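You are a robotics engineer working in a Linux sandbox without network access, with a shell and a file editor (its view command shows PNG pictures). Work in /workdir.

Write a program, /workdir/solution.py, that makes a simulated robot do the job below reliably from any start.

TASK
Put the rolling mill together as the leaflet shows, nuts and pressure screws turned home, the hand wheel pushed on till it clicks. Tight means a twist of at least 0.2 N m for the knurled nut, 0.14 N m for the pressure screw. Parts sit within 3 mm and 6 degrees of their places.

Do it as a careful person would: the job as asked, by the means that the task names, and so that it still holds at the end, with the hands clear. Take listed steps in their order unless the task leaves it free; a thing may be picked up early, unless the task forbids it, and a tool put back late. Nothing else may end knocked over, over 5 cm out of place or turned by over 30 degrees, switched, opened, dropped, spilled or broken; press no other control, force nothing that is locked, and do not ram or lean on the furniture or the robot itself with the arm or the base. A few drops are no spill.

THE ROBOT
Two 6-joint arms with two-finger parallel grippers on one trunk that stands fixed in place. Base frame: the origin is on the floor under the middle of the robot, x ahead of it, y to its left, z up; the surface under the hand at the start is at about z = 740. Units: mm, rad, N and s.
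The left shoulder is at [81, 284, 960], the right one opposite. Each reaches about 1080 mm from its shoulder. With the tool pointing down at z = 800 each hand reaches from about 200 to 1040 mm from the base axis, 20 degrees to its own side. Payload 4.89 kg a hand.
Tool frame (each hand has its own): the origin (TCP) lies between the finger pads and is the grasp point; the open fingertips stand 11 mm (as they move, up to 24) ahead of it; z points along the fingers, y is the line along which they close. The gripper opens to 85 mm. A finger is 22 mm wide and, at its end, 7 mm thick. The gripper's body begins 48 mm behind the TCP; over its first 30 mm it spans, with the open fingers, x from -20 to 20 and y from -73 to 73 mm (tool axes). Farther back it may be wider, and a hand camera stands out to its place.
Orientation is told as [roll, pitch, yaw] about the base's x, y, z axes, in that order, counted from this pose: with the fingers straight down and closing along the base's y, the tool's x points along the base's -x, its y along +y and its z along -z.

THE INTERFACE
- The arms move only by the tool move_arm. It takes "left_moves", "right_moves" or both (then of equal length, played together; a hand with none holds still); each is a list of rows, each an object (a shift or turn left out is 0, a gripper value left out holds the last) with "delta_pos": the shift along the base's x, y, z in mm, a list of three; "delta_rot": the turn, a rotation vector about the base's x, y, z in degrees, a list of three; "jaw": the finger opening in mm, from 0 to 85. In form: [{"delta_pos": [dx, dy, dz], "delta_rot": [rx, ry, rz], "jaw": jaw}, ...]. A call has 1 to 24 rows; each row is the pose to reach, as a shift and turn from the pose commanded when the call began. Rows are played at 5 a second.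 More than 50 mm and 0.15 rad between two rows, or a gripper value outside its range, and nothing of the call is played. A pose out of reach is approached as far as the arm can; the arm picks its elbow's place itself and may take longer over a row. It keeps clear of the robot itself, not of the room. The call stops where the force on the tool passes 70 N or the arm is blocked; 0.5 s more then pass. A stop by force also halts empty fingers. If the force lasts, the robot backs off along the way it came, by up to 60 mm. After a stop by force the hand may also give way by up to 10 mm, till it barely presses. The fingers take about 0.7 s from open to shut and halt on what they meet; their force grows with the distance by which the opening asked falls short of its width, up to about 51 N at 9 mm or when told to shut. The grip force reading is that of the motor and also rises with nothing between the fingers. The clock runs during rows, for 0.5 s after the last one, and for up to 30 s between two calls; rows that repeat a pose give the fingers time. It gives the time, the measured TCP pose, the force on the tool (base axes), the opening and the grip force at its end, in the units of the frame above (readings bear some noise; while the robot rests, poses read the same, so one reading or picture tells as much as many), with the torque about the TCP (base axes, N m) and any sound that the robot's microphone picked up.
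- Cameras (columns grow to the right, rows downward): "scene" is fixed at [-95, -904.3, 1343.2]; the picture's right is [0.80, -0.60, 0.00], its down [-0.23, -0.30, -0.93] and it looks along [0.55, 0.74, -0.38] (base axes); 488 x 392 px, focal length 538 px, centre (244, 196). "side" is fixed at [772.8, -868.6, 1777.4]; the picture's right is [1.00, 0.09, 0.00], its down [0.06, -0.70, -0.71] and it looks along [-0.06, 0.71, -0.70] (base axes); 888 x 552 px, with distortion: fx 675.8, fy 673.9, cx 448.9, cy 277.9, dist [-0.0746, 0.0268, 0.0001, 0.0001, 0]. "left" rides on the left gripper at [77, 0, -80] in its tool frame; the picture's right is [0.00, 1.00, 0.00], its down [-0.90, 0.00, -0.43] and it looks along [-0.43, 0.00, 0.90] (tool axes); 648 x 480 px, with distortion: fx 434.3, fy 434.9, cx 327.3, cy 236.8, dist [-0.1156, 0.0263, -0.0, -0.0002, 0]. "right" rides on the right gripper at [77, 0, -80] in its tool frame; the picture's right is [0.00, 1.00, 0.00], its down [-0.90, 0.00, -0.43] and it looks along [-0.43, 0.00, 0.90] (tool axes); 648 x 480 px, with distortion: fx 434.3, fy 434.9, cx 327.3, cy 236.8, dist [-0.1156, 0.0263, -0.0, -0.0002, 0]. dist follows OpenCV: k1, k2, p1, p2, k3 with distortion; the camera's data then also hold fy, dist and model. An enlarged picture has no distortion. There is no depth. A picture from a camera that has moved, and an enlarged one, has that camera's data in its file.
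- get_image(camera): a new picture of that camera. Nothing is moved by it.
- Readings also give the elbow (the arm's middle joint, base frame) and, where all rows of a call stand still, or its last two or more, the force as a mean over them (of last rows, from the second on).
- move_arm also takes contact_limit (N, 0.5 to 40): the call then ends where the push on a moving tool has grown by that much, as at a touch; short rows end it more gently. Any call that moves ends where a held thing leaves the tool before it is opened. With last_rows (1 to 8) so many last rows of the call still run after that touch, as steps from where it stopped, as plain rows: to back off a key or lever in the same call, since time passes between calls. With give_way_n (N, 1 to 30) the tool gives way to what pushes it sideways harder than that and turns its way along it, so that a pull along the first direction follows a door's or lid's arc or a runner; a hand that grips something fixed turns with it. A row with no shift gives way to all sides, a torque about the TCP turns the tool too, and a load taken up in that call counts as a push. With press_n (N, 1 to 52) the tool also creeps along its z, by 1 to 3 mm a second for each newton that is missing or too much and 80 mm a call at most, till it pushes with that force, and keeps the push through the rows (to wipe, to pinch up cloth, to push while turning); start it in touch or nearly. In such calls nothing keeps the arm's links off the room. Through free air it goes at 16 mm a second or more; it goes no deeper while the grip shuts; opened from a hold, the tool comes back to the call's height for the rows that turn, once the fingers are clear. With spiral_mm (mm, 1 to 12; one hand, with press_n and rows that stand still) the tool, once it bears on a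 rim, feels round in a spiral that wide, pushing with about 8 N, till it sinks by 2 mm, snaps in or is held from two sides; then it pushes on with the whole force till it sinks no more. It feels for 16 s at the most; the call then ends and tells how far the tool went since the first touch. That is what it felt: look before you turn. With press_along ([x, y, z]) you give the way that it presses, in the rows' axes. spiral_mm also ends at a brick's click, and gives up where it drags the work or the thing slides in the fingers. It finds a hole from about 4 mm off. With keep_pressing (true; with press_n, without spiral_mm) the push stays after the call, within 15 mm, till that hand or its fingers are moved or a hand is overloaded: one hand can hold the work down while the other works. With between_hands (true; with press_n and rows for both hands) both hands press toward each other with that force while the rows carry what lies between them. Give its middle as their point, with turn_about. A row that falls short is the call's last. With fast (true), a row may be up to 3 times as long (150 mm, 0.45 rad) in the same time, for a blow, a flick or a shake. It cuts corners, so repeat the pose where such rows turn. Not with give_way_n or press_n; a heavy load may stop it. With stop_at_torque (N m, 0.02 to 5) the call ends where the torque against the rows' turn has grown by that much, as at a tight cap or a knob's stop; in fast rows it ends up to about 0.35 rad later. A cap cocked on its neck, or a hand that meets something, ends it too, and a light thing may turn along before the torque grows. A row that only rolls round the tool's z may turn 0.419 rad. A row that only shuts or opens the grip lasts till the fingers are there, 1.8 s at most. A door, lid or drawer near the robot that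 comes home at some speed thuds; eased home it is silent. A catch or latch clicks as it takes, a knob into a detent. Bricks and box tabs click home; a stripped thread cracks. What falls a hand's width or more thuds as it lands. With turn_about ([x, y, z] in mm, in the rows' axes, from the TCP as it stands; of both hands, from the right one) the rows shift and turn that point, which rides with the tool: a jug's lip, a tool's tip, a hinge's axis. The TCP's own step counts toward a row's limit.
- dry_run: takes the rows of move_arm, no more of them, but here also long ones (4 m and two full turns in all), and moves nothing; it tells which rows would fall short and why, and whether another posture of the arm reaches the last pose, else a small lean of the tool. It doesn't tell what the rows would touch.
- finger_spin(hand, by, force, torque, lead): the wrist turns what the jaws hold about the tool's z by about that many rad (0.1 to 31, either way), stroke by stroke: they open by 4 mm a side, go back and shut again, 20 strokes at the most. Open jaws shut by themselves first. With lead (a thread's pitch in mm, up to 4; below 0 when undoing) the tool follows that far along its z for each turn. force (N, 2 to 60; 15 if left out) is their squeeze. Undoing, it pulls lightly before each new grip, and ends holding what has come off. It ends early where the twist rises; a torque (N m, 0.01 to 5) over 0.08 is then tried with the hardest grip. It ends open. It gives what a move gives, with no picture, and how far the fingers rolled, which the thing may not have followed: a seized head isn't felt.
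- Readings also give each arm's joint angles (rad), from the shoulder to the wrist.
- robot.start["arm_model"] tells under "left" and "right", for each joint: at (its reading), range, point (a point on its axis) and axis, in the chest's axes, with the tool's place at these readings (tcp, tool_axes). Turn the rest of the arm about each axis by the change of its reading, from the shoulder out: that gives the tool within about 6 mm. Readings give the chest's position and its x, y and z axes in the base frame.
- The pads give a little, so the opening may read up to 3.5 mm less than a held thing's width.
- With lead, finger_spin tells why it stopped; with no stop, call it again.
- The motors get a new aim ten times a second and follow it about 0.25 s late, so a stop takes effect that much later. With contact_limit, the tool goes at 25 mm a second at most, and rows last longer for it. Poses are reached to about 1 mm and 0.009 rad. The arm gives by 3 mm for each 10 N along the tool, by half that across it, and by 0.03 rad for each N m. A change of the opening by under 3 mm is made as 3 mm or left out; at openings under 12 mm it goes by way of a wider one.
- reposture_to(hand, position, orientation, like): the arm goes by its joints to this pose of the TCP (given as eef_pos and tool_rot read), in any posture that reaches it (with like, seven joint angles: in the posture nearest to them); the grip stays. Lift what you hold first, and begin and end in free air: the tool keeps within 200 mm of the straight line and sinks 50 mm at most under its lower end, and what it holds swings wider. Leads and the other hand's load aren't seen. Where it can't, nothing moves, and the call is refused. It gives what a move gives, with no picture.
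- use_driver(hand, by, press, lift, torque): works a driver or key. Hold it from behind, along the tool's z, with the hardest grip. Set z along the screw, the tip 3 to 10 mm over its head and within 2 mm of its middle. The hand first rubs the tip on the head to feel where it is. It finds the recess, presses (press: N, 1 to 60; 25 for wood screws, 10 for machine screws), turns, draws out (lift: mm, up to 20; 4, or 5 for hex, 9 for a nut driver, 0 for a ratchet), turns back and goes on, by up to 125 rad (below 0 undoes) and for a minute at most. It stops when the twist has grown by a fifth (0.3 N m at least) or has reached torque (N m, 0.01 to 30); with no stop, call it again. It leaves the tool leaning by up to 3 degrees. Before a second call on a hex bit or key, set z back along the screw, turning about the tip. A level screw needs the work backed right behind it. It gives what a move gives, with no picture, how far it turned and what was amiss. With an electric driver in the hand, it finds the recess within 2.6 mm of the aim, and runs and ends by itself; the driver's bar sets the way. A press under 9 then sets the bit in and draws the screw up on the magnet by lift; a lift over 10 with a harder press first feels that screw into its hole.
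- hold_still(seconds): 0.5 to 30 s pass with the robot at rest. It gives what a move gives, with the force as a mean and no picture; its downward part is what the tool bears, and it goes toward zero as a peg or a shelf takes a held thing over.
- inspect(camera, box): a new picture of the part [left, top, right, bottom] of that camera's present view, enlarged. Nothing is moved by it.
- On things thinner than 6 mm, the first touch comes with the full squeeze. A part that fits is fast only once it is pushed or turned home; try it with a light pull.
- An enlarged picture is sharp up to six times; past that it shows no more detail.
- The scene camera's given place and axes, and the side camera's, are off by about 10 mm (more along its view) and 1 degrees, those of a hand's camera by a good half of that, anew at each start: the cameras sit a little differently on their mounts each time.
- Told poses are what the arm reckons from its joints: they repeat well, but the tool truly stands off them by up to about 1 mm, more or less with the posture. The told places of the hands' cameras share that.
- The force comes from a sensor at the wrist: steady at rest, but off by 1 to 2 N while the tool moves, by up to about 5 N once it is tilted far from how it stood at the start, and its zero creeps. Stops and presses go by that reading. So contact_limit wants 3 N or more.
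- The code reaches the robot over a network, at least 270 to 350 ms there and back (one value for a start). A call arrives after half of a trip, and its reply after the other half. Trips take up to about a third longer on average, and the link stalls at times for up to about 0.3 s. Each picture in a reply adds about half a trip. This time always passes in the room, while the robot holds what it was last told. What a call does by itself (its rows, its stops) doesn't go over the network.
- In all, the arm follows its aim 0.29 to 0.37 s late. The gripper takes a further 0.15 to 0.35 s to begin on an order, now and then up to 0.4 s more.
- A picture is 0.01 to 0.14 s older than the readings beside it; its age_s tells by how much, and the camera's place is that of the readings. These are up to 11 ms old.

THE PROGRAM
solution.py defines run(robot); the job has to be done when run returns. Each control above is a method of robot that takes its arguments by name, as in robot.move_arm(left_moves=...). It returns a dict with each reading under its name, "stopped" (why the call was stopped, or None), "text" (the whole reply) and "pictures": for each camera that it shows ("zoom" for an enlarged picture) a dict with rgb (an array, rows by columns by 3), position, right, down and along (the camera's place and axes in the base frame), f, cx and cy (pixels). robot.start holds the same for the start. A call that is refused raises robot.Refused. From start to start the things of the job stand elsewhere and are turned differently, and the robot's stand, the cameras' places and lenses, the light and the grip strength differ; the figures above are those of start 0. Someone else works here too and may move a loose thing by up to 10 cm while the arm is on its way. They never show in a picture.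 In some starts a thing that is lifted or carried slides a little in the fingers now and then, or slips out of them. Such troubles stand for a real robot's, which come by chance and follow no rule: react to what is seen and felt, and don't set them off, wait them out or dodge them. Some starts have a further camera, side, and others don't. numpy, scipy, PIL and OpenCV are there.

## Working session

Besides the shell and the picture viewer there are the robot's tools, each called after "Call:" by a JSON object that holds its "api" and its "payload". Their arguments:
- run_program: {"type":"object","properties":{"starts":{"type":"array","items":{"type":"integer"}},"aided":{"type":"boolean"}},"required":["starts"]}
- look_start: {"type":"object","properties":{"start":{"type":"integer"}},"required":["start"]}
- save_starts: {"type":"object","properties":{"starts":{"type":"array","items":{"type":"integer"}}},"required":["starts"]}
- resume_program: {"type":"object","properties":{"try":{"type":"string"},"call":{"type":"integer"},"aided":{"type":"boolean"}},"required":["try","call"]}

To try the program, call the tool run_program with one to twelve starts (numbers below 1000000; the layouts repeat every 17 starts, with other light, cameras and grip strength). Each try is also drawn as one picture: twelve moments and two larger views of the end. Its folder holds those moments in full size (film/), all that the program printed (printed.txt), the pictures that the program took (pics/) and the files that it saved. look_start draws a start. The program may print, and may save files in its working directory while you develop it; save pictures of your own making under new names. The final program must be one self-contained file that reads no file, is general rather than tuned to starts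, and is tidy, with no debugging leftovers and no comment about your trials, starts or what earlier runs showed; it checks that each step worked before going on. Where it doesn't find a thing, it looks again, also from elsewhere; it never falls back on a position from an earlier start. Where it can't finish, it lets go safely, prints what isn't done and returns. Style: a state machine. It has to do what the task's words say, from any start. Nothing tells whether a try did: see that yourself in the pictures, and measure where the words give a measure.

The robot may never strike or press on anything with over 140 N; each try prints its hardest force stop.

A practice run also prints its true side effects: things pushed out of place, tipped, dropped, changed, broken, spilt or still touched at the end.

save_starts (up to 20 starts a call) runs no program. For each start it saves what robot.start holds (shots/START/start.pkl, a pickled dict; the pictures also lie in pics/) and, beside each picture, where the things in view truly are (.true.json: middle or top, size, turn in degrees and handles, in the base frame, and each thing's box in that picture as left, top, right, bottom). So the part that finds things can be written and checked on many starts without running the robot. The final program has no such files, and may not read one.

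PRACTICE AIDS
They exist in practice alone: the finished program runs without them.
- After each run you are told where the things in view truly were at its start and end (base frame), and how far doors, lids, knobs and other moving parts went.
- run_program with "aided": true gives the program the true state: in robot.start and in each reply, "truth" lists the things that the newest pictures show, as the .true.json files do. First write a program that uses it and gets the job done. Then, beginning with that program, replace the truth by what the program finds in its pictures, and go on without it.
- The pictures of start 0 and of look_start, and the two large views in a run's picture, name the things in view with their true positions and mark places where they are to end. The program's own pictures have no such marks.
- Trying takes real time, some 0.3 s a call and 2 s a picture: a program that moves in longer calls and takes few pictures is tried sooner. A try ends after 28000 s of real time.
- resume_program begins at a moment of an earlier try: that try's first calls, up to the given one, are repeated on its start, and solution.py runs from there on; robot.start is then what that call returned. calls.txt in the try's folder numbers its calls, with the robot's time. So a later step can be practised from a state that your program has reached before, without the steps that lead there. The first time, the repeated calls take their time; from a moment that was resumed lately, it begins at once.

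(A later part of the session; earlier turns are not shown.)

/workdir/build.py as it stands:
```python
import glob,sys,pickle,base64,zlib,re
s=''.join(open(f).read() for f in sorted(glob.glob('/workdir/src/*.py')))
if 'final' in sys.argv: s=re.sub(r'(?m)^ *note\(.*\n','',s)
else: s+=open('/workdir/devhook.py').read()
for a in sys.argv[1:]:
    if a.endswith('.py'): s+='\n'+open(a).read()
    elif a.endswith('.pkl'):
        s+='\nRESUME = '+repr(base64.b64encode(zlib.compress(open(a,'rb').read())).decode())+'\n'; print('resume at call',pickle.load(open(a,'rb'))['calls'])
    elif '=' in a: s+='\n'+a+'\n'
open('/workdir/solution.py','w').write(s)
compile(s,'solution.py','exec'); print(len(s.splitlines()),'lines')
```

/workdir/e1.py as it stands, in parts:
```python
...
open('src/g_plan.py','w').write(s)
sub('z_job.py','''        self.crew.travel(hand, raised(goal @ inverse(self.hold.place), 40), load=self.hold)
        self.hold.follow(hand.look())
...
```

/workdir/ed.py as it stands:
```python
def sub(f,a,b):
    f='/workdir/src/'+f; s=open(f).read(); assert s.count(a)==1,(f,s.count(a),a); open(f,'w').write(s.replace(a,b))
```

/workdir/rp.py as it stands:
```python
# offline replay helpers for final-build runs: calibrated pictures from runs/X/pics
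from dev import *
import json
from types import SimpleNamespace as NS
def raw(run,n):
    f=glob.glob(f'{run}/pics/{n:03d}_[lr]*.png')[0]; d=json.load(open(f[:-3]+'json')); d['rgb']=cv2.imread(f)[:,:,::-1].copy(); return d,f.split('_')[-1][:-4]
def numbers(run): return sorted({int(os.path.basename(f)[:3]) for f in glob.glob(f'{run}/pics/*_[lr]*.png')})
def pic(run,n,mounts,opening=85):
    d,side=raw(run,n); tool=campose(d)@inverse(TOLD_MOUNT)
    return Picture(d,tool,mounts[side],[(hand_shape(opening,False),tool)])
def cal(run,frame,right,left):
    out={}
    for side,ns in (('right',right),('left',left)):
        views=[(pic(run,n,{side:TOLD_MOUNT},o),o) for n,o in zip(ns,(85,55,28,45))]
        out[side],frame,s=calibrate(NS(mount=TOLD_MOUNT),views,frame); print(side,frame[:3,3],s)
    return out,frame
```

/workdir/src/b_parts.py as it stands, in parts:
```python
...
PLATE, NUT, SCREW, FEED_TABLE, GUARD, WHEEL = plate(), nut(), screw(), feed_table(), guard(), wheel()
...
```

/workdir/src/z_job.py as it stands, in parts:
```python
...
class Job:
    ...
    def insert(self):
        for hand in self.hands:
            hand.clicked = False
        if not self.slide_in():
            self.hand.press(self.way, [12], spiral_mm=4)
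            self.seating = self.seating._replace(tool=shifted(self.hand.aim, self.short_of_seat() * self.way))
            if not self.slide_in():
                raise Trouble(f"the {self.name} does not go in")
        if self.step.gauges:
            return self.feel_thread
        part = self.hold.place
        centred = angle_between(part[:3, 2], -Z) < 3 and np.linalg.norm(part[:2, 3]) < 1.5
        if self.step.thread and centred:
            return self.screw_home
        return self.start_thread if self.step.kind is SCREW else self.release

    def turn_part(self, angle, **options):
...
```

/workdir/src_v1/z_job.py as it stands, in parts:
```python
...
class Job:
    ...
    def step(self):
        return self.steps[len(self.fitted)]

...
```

```bash
cd /workdir && python3 - <<'E'
from ed import sub
sub('z_job.py','''        return self.start_thread if self.step.kind is SCREW else self.release
''','''        return self.start_thread if self.step.kind is SCREW and self.visits[self.start_thread] < 6 else self.release
''')
E
ls -la /tmp/r416.pkl /tmp/r420.pkl; python3 build.py /tmp/r416.pkl
```

```text
-rw-r--r-- 1 agent agent 6952 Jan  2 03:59 /tmp/r416.pkl
-rw-r--r-- 1 agent agent 6561 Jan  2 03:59 /tmp/r420.pkl
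resume at call 419
2595 lines
```

Call:
{"api": "resume_program", "payload": {"try": "053_start416", "call": 419}}

```text
start 416: the program ran to its end; ended at 3278 s after 424 calls; force stops 0; side effects: none; picture: runs/061_start416/film.png
truly, at the start (base frame, mm): saddle bearing middle [604.0, 257.0, 750.0], turned -75.0 degrees; saddle bearing middle [681.0, 257.0, 750.0], turned -111.0 degrees; double bearing middle [634.0, 175.0, 760.0], turned 26.0 degrees; double bearing middle [624.0, 482.0, 760.0], turned 75.0 degrees; arch bearing middle [825.0, 241.0, 756.0], turned -118.0 degrees; arch bearing middle [842.0, 322.0, 756.0], turned -91.0 degrees; long roller middle [807.0, -240.0, 768.0], turned 0.0 degrees; short roller middle [893.0, -224.0, 768.0], turned -180.0 degrees; bridge plate middle [756.0, 385.0, 746.0], turned -102.0 degrees; bridge plate middle [774.0, 498.0, 746.0], turned -29.0 degrees; feed table middle [933.0, -92.0, 756.0], turned -152.0 degrees; feed table middle [640.0, -192.0, 756.0], turned 122.0 degrees; gear guard middle [894.0, 418.0, 799.0], turned 143.0 degrees; knurled nut middle [772.0, 310.0, 747.0], turned 145.0 degrees; knurled nut middle [847.0, -66.0, 747.0], turned -109.0 degrees; knurled nut middle [922.0, 53.0, 747.0], turned 25.0 degrees
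truly, at the end (base frame, mm): saddle bearing middle [800.0, -2.0, 792.0], turned -90.0 degrees; saddle bearing middle [800.0, 102.0, 792.0], turned -90.0 degrees; double bearing middle [800.0, 102.0, 822.0], turned 90.0 degrees; double bearing middle [800.0, -2.0, 822.0], turned -90.0 degrees; arch bearing middle [800.0, -2.0, 859.0], turned -90.0 degrees; arch bearing middle [800.0, 102.0, 859.0], turned -90.0 degrees; long roller middle [800.0, 46.0, 802.0], turned 0.0 degrees; short roller middle [801.0, 60.0, 843.0], turned 180.0 degrees; bridge plate middle [800.0, 102.0, 883.0], turned -90.0 degrees; bridge plate middle [799.0, -2.0, 883.0], turned -90.0 degrees; feed table middle [738.0, 50.0, 812.0], turned -90.0 degrees; feed table middle [646.0, -214.0, 758.0], turned 131.0 degrees; gear guard middle [800.0, 136.0, 813.0], turned -90.0 degrees; knurled nut middle [835.0, 102.0, 896.0], turned 134.0 degrees; knurled nut middle [765.0, 102.0, 896.0], turned 148.0 degrees; knurled nut middle [765.0, -2.0, 896.0], turned 94.0 degrees
Setback: the hand wheel is not in its seat
Not done: hand wheel
```

```bash
cd /workdir; cat mkres.py; grep -n "!!\|== \|^plan\|^seat\|^leaning\|^lacking" runs/061_start416/log.txt | cut -c1-150 | head -150
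```

```text
# craft a RESUME pickle for a final-build run: mkres.py run start call ndone fx fy "r pics" "l pics" [kinds to drop from the map]
from rp import *
run,start,call,nd,fx,fy=sys.argv[1],*map(int,sys.argv[2:7]); R,L=[tuple(map(int,a.split(','))) for a in sys.argv[7:9]]
mounts,frame=cal(run,pose(fx,fy,740),R,L)
bench=Bench(frame,[]); crew=Crew([],bench); steps=leaflet()
job=NS(bench=bench,steps=steps,done={}); job.lacking=lambda:Job.lacking(job)
ns=[n for n in numbers(run) if n>L[-1]]
crew.glance=lambda *a,**k:pic(run,ns[0],mounts); crew.place_leaflet()
for n in ns[1:9]: crew.refresh(pic(run,n,mounts),Job.loose_kinds(job))
print('lacking',[k.name for k in job.lacking()])
done=[]
for i,s in enumerate(steps[:nd]):
    old=[t for t in bench.things if t.loose and t.kind is s.kind]
    if old: bench.things.remove(old[0])
    bench.things.append(Thing(s.kind,frame@s.seat,False))
bench.things=[t for t in bench.things if not(t.loose and t.kind.name in sys.argv[9:])]
done=[(i,len(bench.things)-nd+i) for i in range(nd)]
st=pickle.load(open(f'shots/{start}/start.pkl','rb'))
pickle.dump(dict(things=[(t.kind.name,t.place,t.loose,t.score) for t in bench.things],done=done,calls=call,mounts=[((np.zeros(3),0),mounts[s],None) for s in ('left','right')],start={k:st[k] for k in ('arm_model','chest position')}),open(f'/tmp/r{start}.pkl','wb'))
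print([(t.kind.name,t.centre.round().tolist(),round(t.score,2)) for t in bench.things[2:-nd]])
1:== choose step 17 feed table cpu 2
2:== search step 17 feed table cpu 2
5:lacking ['feed table'] [[878.0, 422.0, 749.0]]
8:lacking ['feed table'] [[878.0, 422.0, 749.0], [885.0, 424.0, 749.0]]
11:lacking ['feed table'] [[878.0, 422.0, 749.0], [885.0, 424.0, 749.0]]
14:lacking ['feed table'] [[878.0, 422.0, 749.0], [885.0, 424.0, 749.0]]
17:lacking ['feed table'] [[878.0, 422.0, 749.0], [885.0, 424.0, 749.0], [661.0, -224.0, 749.0], [947.0, -98.0, 749.0], [917.0, -83.0, 749.0], [626.0,
20:lacking [] [[878.0, 422.0, 749.0], [885.0, 424.0, 749.0], [661.0, -224.0, 749.0], [947.0, -98.0, 749.0], [917.0, -83.0, 749.0], [626.0, -199.0, 749
21:== second_look step 17 feed table cpu 6
22:== choose step 17 feed table cpu 6
23:plan right feed table [933.68 -93.39 755.48] tilt 15.0 skew 0 w 48 goal [ 626.77 -100.42  739.31]
24:== approach step 17 feed table cpu 15
30:== grasp step 17 feed table cpu 16
36:== put_down step 17 feed table cpu 16
44:== choose step 17 feed table cpu 17
45:plan left feed table [ 626.77 -100.42  755.46] tilt 0.0 skew 0 w 56 goal None
46:== approach step 17 feed table cpu 19
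51:== grasp step 17 feed table cpu 19
57:== carry step 17 feed table cpu 19
59:== align step 17 feed table cpu 20
67:== insert step 17 feed table cpu 21
70:== release step 17 feed table cpu 21
73:== verify step 17 feed table cpu 21
76:seat 0.75 1.68
77:== choose step 18 gear guard cpu 21
78:plan left gear guard [894.4  417.86 798.52] tilt 5.05 skew 0 w 55.6 goal None
79:== approach step 18 gear guard cpu 22
83:== grasp step 18 gear guard cpu 22
89:== carry step 18 gear guard cpu 22
92:== align step 18 gear guard cpu 23
102:== insert step 18 gear guard cpu 23
110:== release step 18 gear guard cpu 23
113:== verify step 18 gear guard cpu 23
116:seat 0.88 0.26
117:== choose step 19 hand wheel cpu 24
118:plan right hand wheel [ 680.13 -338.54  791.42] tilt 0.03 skew 0 w 14 goal None
119:== approach step 19 hand wheel cpu 25
124:== grasp step 19 hand wheel cpu 25
130:== carry step 19 hand wheel cpu 26
133:== align step 19 hand wheel cpu 26
141:== insert step 19 hand wheel cpu 27
144:== release step 19 hand wheel cpu 27
147:== verify step 19 hand wheel cpu 27
151:seat 0.5 -1.97
152:== push_home step 19 hand wheel cpu 28
163:== verify step 19 hand wheel cpu 29
167:seat 0.11 3.24
170:seat 0.24 -0.13
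173:seat 0.24 -0.13
174:!! Setback: the hand wheel is not in its seat
175:== recover step 19 hand wheel cpu 31
176:== search step 19 hand wheel cpu 31
179:lacking ['hand wheel'] [[647.0, -209.0, 749.0]]
182:lacking ['hand wheel'] [[647.0, -209.0, 749.0], [651.0, -214.0, 749.0], [878.0, -27.0, 749.0], [793.0, -38.0, 749.0], [713.0, 42.0, 749.0]]
186:lacking ['hand wheel'] [[647.0, -209.0, 749.0], [651.0, -214.0, 749.0], [878.0, -27.0, 749.0], [793.0, -38.0, 749.0], [713.0, 42.0, 749.0]]
189:lacking ['hand wheel'] [[647.0, -209.0, 749.0], [651.0, -214.0, 749.0], [878.0, -27.0, 749.0], [793.0, -38.0, 749.0], [713.0, 42.0, 749.0]]
192:lacking ['hand wheel'] [[647.0, -209.0, 749.0], [651.0, -214.0, 749.0], [878.0, -27.0, 749.0], [793.0, -38.0, 749.0], [713.0, 42.0, 749.0]]
195:lacking ['hand wheel'] [[647.0, -209.0, 749.0], [651.0, -214.0, 749.0], [878.0, -27.0, 749.0], [793.0, -38.0, 749.0], [713.0, 42.0, 749.0]]
198:lacking ['hand wheel'] [[647.0, -209.0, 749.0], [651.0, -214.0, 749.0], [878.0, -27.0, 749.0], [793.0, -38.0, 749.0], [713.0, 42.0, 749.0], [914.0
201:lacking ['hand wheel'] [[647.0, -209.0, 749.0], [651.0, -214.0, 749.0], [878.0, -27.0, 749.0], [793.0, -38.0, 749.0], [713.0, 42.0, 749.0], [914.0
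205:lacking ['hand wheel'] [[647.0, -209.0, 749.0], [651.0, -214.0, 749.0], [878.0, -27.0, 749.0], [793.0, -38.0, 749.0], [713.0, 42.0, 749.0], [914.0
208:lacking ['hand wheel'] [[647.0, -209.0, 749.0], [651.0, -214.0, 749.0], [878.0, -27.0, 749.0], [793.0, -38.0, 749.0], [713.0, 42.0, 749.0], [914.0
209:== second_look step 19 hand wheel cpu 34
210:== rummage step 19 hand wheel cpu 34
213:seat 0.11 3.16
216:seat 0.23 -0.19
219:seat 0.23 -0.19
256:== choose step 19 hand wheel cpu 93
257:== search step 19 hand wheel cpu 93
260:lacking ['hand wheel'] [[648.0, -209.0, 749.0]]
263:lacking ['hand wheel'] [[648.0, -209.0, 749.0], [651.0, -193.0, 749.0]]
267:lacking ['hand wheel'] [[648.0, -209.0, 749.0], [651.0, -193.0, 749.0], [694.0, 562.0, 749.0]]
270:lacking ['hand wheel'] [[648.0, -209.0, 749.0], [651.0, -193.0, 749.0], [694.0, 562.0, 749.0], [732.0, 562.0, 749.0]]
273:lacking ['hand wheel'] [[648.0, -209.0, 749.0], [651.0, -193.0, 749.0], [694.0, 562.0, 749.0], [732.0, 562.0, 749.0]]
276:lacking ['hand wheel'] [[648.0, -209.0, 749.0], [651.0, -193.0, 749.0], [694.0, 562.0, 749.0], [732.0, 562.0, 749.0]]
279:lacking ['hand wheel'] [[648.0, -209.0, 749.0], [651.0, -193.0, 749.0], [694.0, 562.0, 749.0], [732.0, 562.0, 749.0], [913.0, -11.0, 749.0], [809.
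282:lacking ['hand wheel'] [[648.0, -209.0, 749.0], [651.0, -193.0, 749.0], [694.0, 562.0, 749.0], [732.0, 562.0, 749.0], [913.0, -11.0, 749.0], [809.
286:lacking ['hand wheel'] [[648.0, -209.0, 749.0], [651.0, -193.0, 749.0], [694.0, 562.0, 749.0], [732.0, 562.0, 749.0], [913.0, -11.0, 749.0], [809.
289:lacking ['hand wheel'] [[648.0, -209.0, 749.0], [651.0, -193.0, 749.0], [694.0, 562.0, 749.0], [732.0, 562.0, 749.0], [913.0, -11.0, 749.0], [809.
290:== second_look step 19 hand wheel cpu 96
291:== rummage step 19 hand wheel cpu 96
294:seat 0.11 3.27
297:seat 0.24 -0.14
300:seat 0.24 -0.14
343:== choose step 19 hand wheel cpu 197
344:== search step 19 hand wheel cpu 197
347:lacking ['hand wheel'] [[659.0, -212.0, 749.0]]
350:lacking ['hand wheel'] [[659.0, -212.0, 749.0], [644.0, -217.0, 749.0], [796.0, -66.0, 749.0]]
354:lacking ['hand wheel'] [[659.0, -212.0, 749.0], [644.0, -217.0, 749.0], [796.0, -66.0, 749.0]]
357:lacking ['hand wheel'] [[659.0, -212.0, 749.0], [644.0, -217.0, 749.0], [796.0, -66.0, 749.0]]
360:lacking ['hand wheel'] [[659.0, -212.0, 749.0], [644.0, -217.0, 749.0], [796.0, -66.0, 749.0]]
363:lacking ['hand wheel'] [[659.0, -212.0, 749.0], [644.0, -217.0, 749.0], [796.0, -66.0, 749.0]]
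366:lacking ['hand wheel'] [[659.0, -212.0, 749.0], [644.0, -217.0, 749.0], [796.0, -66.0, 749.0], [817.0, -102.0, 749.0], [652.0, -232.0, 749.0]]
369:lacking ['hand wheel'] [[659.0, -212.0, 749.0], [644.0, -217.0, 749.0], [796.0, -66.0, 749.0], [817.0, -102.0, 749.0], [652.0, -232.0, 749.0]]
373:lacking ['hand wheel'] [[659.0, -212.0, 749.0], [644.0, -217.0, 749.0], [796.0, -66.0, 749.0], [817.0, -102.0, 749.0], [652.0, -232.0, 749.0]]
376:lacking ['hand wheel'] [[659.0, -212.0, 749.0], [644.0, -217.0, 749.0], [796.0, -66.0, 749.0], [817.0, -102.0, 749.0], [652.0, -232.0, 749.0], [65
377:== second_look step 19 hand wheel cpu 201
378:== rummage step 19 hand wheel cpu 201
381:seat 0.11 0.08
384:seat 0.23 -0.08
387:seat 0.23 -0.08
411:== choose step 19 hand wheel cpu 234
412:== search step 19 hand wheel cpu 234
415:lacking ['hand wheel'] [[647.0, -209.0, 749.0]]
418:lacking ['hand wheel'] [[647.0, -209.0, 749.0], [651.0, -214.0, 749.0], [878.0, -27.0, 749.0], [794.0, -38.0, 749.0], [713.0, 42.0, 749.0]]
422:lacking ['hand wheel'] [[647.0, -209.0, 749.0], [651.0, -214.0, 749.0], [878.0, -27.0, 749.0], [794.0, -38.0, 749.0], [713.0, 42.0, 749.0]]
425:lacking ['hand wheel'] [[647.0, -209.0, 749.0], [651.0, -214.0, 749.0], [878.0, -27.0, 749.0], [794.0, -38.0, 749.0], [713.0, 42.0, 749.0], [724.0
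428:lacking ['hand wheel'] [[647.0, -209.0, 749.0], [651.0, -214.0, 749.0], [878.0, -27.0, 749.0], [794.0, -38.0, 749.0], [713.0, 42.0, 749.0], [724.0
431:lacking ['hand wheel'] [[647.0, -209.0, 749.0], [651.0, -214.0, 749.0], [878.0, -27.0, 749.0], [794.0, -38.0, 749.0], [713.0, 42.0, 749.0], [724.0
434:lacking ['hand wheel'] [[647.0, -209.0, 749.0], [651.0, -214.0, 749.0], [878.0, -27.0, 749.0], [794.0, -38.0, 749.0], [713.0, 42.0, 749.0], [724.0
437:lacking ['hand wheel'] [[647.0, -209.0, 749.0], [651.0, -214.0, 749.0], [878.0, -27.0, 749.0], [794.0, -38.0, 749.0], [713.0, 42.0, 749.0], [724.0
441:lacking ['hand wheel'] [[647.0, -209.0, 749.0], [651.0, -214.0, 749.0], [878.0, -27.0, 749.0], [794.0, -38.0, 749.0], [713.0, 42.0, 749.0], [724.0
444:lacking ['hand wheel'] [[647.0, -209.0, 749.0], [651.0, -214.0, 749.0], [878.0, -27.0, 749.0], [794.0, -38.0, 749.0], [713.0, 42.0, 749.0], [724.0
445:== second_look step 19 hand wheel cpu 237
446:== rummage step 19 hand wheel cpu 237
449:seat 0.1 3.15
452:seat 0.25 -0.39
455:seat 0.25 -0.39
502:== choose step 19 hand wheel cpu 299
503:== search step 19 hand wheel cpu 299
506:lacking ['hand wheel'] [[648.0, -209.0, 749.0]]
509:lacking ['hand wheel'] [[648.0, -209.0, 749.0], [651.0, -194.0, 749.0]]
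513:lacking ['hand wheel'] [[648.0, -209.0, 749.0], [651.0, -194.0, 749.0]]
516:lacking ['hand wheel'] [[648.0, -209.0, 749.0], [651.0, -194.0, 749.0]]
519:lacking ['hand wheel'] [[648.0, -209.0, 749.0], [651.0, -194.0, 749.0]]
522:lacking ['hand wheel'] [[648.0, -209.0, 749.0], [651.0, -194.0, 749.0]]
525:lacking ['hand wheel'] [[648.0, -209.0, 749.0], [651.0, -194.0, 749.0], [912.0, -10.0, 749.0], [809.0, -38.0, 749.0]]
528:lacking ['hand wheel'] [[648.0, -209.0, 749.0], [651.0, -194.0, 749.0], [912.0, -10.0, 749.0], [809.0, -38.0, 749.0], [785.0, -37.0, 749.0], [836.
532:lacking ['hand wheel'] [[648.0, -209.0, 749.0], [651.0, -194.0, 749.0], [912.0, -10.0, 749.0], [809.0, -38.0, 749.0], [785.0, -37.0, 749.0], [836.
535:lacking ['hand wheel'] [[648.0, -209.0, 749.0], [651.0, -194.0, 749.0], [912.0, -10.0, 749.0], [809.0, -38.0, 749.0], [785.0, -37.0, 749.0], [836.
536:== second_look step 19 hand wheel cpu 302
537:== rummage step 19 hand wheel cpu 302
540:seat 0.11 3.26
543:seat 0.21 -0.16
546:seat 0.21 -0.16
589:== choose step 19 hand wheel cpu 405
590:== give_up step 19 hand wheel cpu 405
591:== finish step 19 hand wheel cpu 405
593:!! Not done: hand wheel
```

View /workdir/runs/061_start416/film.png

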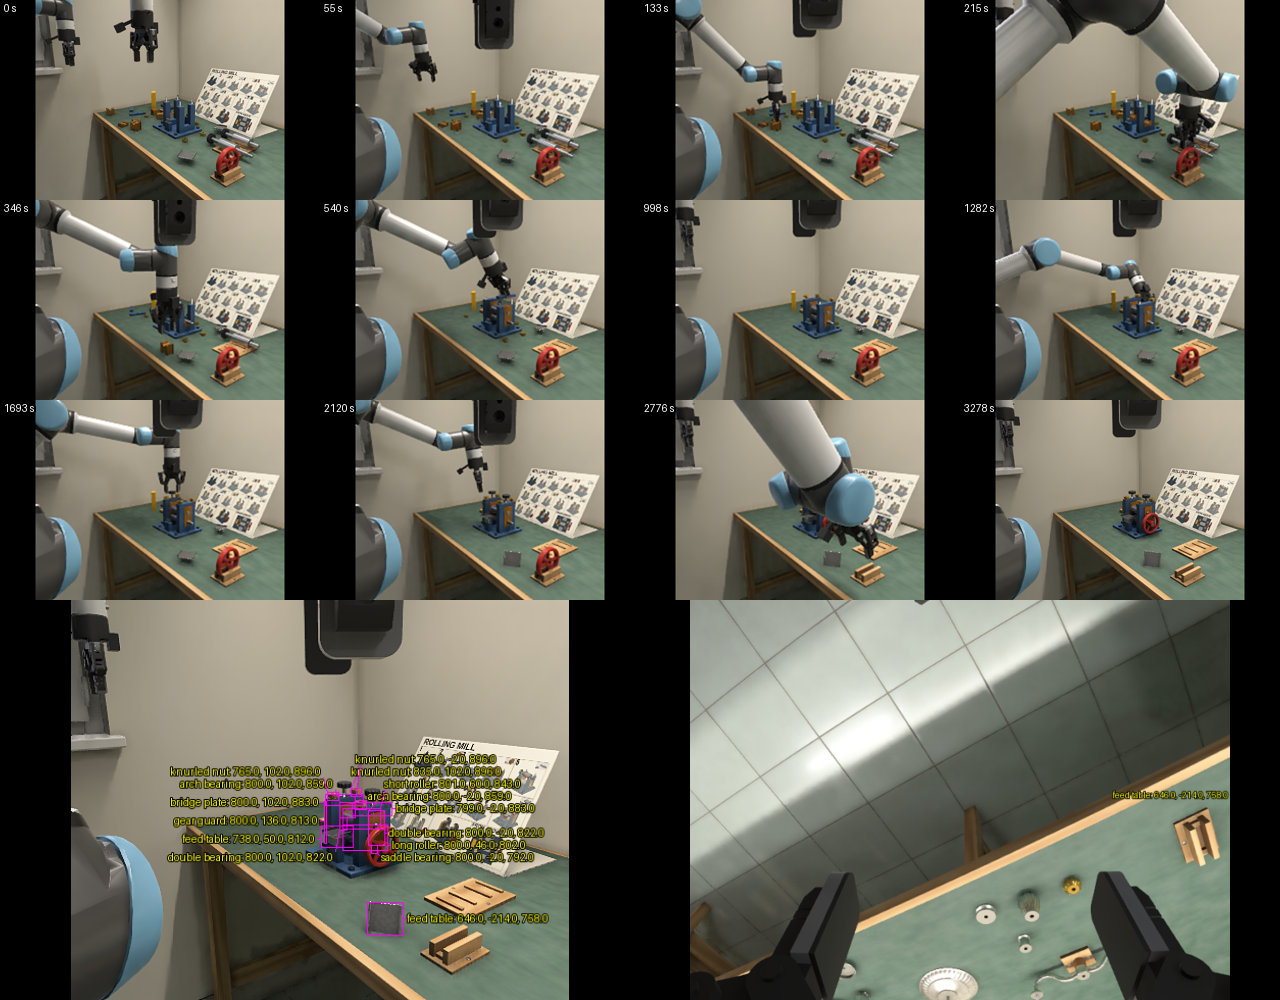

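```bash
cd /workdir && cp final_v9.py solution.py; sed -n 117,175p runs/061_start416/log.txt | cut -c1-220; cat view/_m.py; cat show.py | head -40
```

```text
== choose step 19 hand wheel cpu 24
plan right hand wheel [ 680.13 -338.54  791.42] tilt 0.03 skew 0 w 14 goal None
== approach step 19 hand wheel cpu 25
  #484 t=2126 move l16  -> [ 330.9  399.9 1149.3] F[-0.3 -0.5  1. ] w85.0 g0.1 
  #485 t=2130 move r15 [28] -> [ 681.  -335.2  906.6] F[ 0.3 -0.5 -1.3] w28.0 g0.0 
  [p020 right]
seen 0.49 [-4.24  0.26 -0.06 -0.01  0.    0.15]
== grasp step 19 hand wheel cpu 25
  #487 t=2134 move r7 contact=5.0 -> [ 677.1 -335.3  845.9] F[ 0.2  0.2 -1.6] w28.0 g0.0 
  #488 t=2136 move r1 [0] -> [ 677.1 -335.3  846.1] F[ 0.6  0.  -1.5] w14.0 g45.3 
  [p021 right]
held 0.62 [-0.3  -0.46  0.09  0.01 -0.   -0.16] [-0.16 -0.03 -0.59 -0.03 -0.04  0.07]
  #490 t=2138 move r3  -> [ 676.5 -335.5  886.3] F[ 0.5 -1.  -4.6] w14.0 g45.4 
== carry step 19 hand wheel cpu 26
  #491 t=2145 move r24  -> [ 901.3 -213.2  877.8] F[-0.5 -0.8 -4.7] w14.0 g45.9 
  #492 t=2148 move r12  -> [753.3 -74.6 828.7] F[-0.6 -0.4 -4.8] w14.0 g45.9 
== align step 19 hand wheel cpu 26
  [p022 right]
hold 0.75 [-0.4   0.07 -0.24 -0.11  0.09  0.01]
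error [-0.17  0.39 -0.4  -0.02 -0.06 -0.11]
  #494 t=2150 move r1 contact=5.0 -> [753.8 -69.1 828. ] F[-0.6 -0.9 -4.3] w14.0 g45.9 
  [p023 right]
hold 0.76 [-0.33  0.07 -0.31 -0.11  0.05  0.  ]
error [-0.25  0.09  0.24 -0.02 -0.08 -0.1 ]
== insert step 19 hand wheel cpu 27
  #496 t=2153 move r5 contact=7.0 -> [753.6 -44.1 828.5] F[-0.3 -0.7 -5.7] w14.0 g46.1 
short -2.13
== release step 19 hand wheel cpu 27
  #497 t=2155 move r1 [22] -> [753.6 -44.2 828.6] F[-0.6 -0.2 -2.8] w22.4 g0.0 
  #498 t=2156 move r3  -> [709.9 -44.  853.1] F[-0.4 -0.7 -2.3] w22.4 g0.0 
== verify step 19 hand wheel cpu 27
  #499 t=2162 move r24 [85] -> [745.8 -35.2 962.6] F[ 0.   0.  -1.4] w85.0 g0.1 
  #500 t=2165 move r6 [85] -> [728.1 -42.9 972.6] F[ 0.3  0.1 -1.6] w85.0 g0.0 
  [p024 right]
seat 0.5 -1.97
== push_home step 19 hand wheel cpu 28
  #502 t=2171 move r17 [13] -> [800.4 -93.3 839.8] F[-0.2 -1.2 -2.2] w13.3 g0.0 
  #503 t=2173 move r4 contact=5.0 -> [799.7 -75.6 815.4] F[ 0.5 -1.3 -2.5] w13.3 g0.0 
  #504 t=2175 move r3 contact=5.0 -> [801.1 -74.4 815.6] F[ 0.5 -1.3 -2.9] w12.9 g0.1 STOP stopped in row 3 (right hand): the force on the tool changed by as much as was asked; the 
  #505 t=2177 move r8 press_n=20 press_a=[-0.  1.  0.] -> [800.8 -73.6 815.7] F[ -1.5 -19.2  -2.4] w13.3 g0.4 
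  #506 t=2180 move r8 press_n=35 press_a=[-0.  1.  0.] -> [801.1 -73.2 815.9] F[ -5.8 -35.7   0.3] w13.6 g2.3 
  #507 t=2182 move r8 press_n=44 press_a=[-0.  1.  0.] -> [801.4 -72.9 816.1] F[ -7.3 -44.3   0.2] w10.8 g4.3 
  #508 t=2185 move r8 press_n=52 press_a=[-0.  1.  0.] -> [801.4 -72.8 816.2] F[ -5.6 -51.   -0.3] w10.8 g4.0 
  #509 t=2187 move r4  -> [801.2 -73.8 815.6] F[ 2.5 -7.4 -3. ] w10.5 g1.2 
  #510 t=2188 move r1  -> [800.4 -73.8 815.1] F[ 3.6 -5.7 -1.9] w10.5 g0.9 
  #511 t=2189 move r2  -> [799.  -89.2 837.7] F[ 0.1  0.1 -3.5] w13.3 g0.0 STOP stopped in row 2 (right hand): the held thing left the tool; the commanded pose is now the
== verify step 19 hand wheel cpu 29
  #512 t=2193 move r14  -> [729.8 -62.5 909.3] F[-0.2 -0.1 -2.5] w13.3 g0.1 
  #513 t=2196 move r1 [85] -> [729.6 -62.4 909.3] F[ 0.4 -0.4 -2.4] w85.0 g0.0 
  [p025 right]
seat 0.11 3.24
  #515 t=2200 move r13 [85] -> [792.9 -82.9 925.3] F[ 0.4 -0.6 -1.4] w85.0 g0.0 
  [p026 right]
seat 0.24 -0.13
  #517 t=2203 move r3 [85] -> [807.8 -83.3 925.3] F[ 0.4  0.4 -2.2] w85.0 g0.0 
  [p027 right]
seat 0.24 -0.13
!! Setback: the hand wheel is not in its seat
== recover step 19 hand wheel cpu 31
import sys,cv2,numpy as np
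d=sys.argv[1]; ns=sys.argv[2].split(','); cols=int(sys.argv[3]) if len(sys.argv)>3 else 3
import glob
ims=[]
for n in ns:
    f=glob.glob(f'{d}/pics/{int(n):03d}_*.png')[0]
    im=cv2.imread(f); im=cv2.resize(im,(520,385),interpolation=cv2.INTER_AREA); cv2.putText(im,n,(4,20),0,.7,(0,255,255),2); ims.append(im)
while len(ims)%cols: ims.append(np.zeros_like(ims[0]))
cv2.imwrite('view/a.png',np.vstack([np.hstack(ims[i:i+cols]) for i in range(0,len(ims),cols)]))
# show.py RUN n n n ...   (append 'o' to overlay the map; 'z' to zoom on the centre)
from dev import *
import glob
run=glob.glob(f'runs/{sys.argv[1]}*')[0]; ims=[]; K={k.name:k for k in [FRAME,LEAFLET,*HOLDERS,*PARTS]}
for a in sys.argv[2:]:
    n=int(a.rstrip('oz')); f=f'{run}/p{n:03d}.pkl'; p=PP(f); st=pickle.load(open(f,'rb'))['state']; sc=2 if 'z' in a else 1
    items=[]
    if 'o' in a and st:
        sol=[(K[k].shape,T) for k,T,_,_ in st['things']]
        if st['held']: sol.append((K[st['held'][0]].shape,p.tool@st['held'][1]))
        items=[(s,inverse(p.camera)@T,[x for x in sol if x[1] is not T]) for s,T in sol]
    im=draw(p,items,sc)
    if sc==2: im=im[300:780,330:978]
    im=np.ascontiguousarray(im); cv2.putText(im,a,(5,20),0,.7,(0,255,255),2); ims.append(im)
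mont(ims,2 if len(ims)<5 else 3,'view/a.png',1)
```

```bash
cd /workdir && export OMP_NUM_THREADS=1 OPENBLAS_NUM_THREADS=1; grep -A24 "== insert step 19" runs/054_start420/log.txt | cut -c1-200; python3 show.py 061 23 24o 25o 26o 27 27o
```

```text
== insert step 19 hand wheel cpu 104
  #449 t=1968 move l6 contact=7.0 -> [555.  -48.  829.1] F[ 2.2 -3.4 -5. ] w14.1 g45.5 STOP stopped in row 6 (left hand): the force on the tool changed by as much as was asked; the c
short 1.78
== release step 19 hand wheel cpu 104
  #450 t=1970 move l1 [22] -> [555.1 -48.1 829.2] F[ 2.4 -3.  -1.2] w22.4 g0.1 
  #451 t=1971 move l3  -> [511.7 -47.6 854.9] F[ 2.3 -2.4 -1.3] w22.4 g0.1 
== verify step 19 hand wheel cpu 104
  #452 t=1975 move l12 [85] -> [526.4 -43.2 972.7] F[ 1.5 -0.6  0.2] w85.1 g0.0 
  [p151 left]
seat 0.63 1.67
== push_home step 19 hand wheel cpu 106
  #454 t=1982 move l15 [13] -> [600.1 -95.5 838.9] F[ 0.7 -1.2  1.9] w13.1 g0.0 
  #455 t=1984 move l3 contact=5.0 -> [600.3 -79.3 815.2] F[ 0.7 -1.5  1.8] w13.1 g0.0 
  #456 t=1986 move l4 contact=5.0 -> [600.2 -75.8 815. ] F[ 0.3 -2.   1.6] w13.1 g0.1 STOP stopped in row 4 (left hand): the force on the tool changed by as much as was asked; the c
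  #457 t=1988 move l8 press_n=20 press_a=[-0.  1.  0.] -> [599.9 -74.7 815.6] F[  2.8 -21.4  -0.7] w13.1 g0.0 
  #458 t=1991 move l8 press_n=35 press_a=[-0.  1.  0.] -> [600.1 -73.3 815.9] F[  4.9 -34.   -3.3] w13.1 g1.5  heard: snap
  #459 t=1992 move l3  -> [600.3 -74.1 814.8] F[ 0.7 -2.7  2.6] w13.1 g0.3 
  #460 t=1994 move l1  -> [600.7 -78.3 814.3] F[ 1.  -0.8  2.5] w13.1 g0.0 
  #461 t=1995 move l2  -> [600.4 -96.  838.7] F[ 0.2 -1.1  1.5] w13.1 g0.1 
== verify step 19 hand wheel cpu 107
  #462 t=2001 move l19 [85] -> [527.3 -42.1 971.8] F[ 1.1 -0.4 -0.4] w85.1 g0.1 
  [p152 left]
seat 0.63 -0.24
== review step 20  cpu 108
  #464 t=2004 move l6 [85] -> [657.5  50.7 941.9] F[ 0.4 -0.1  0.1] w85.1 g0.1 
```

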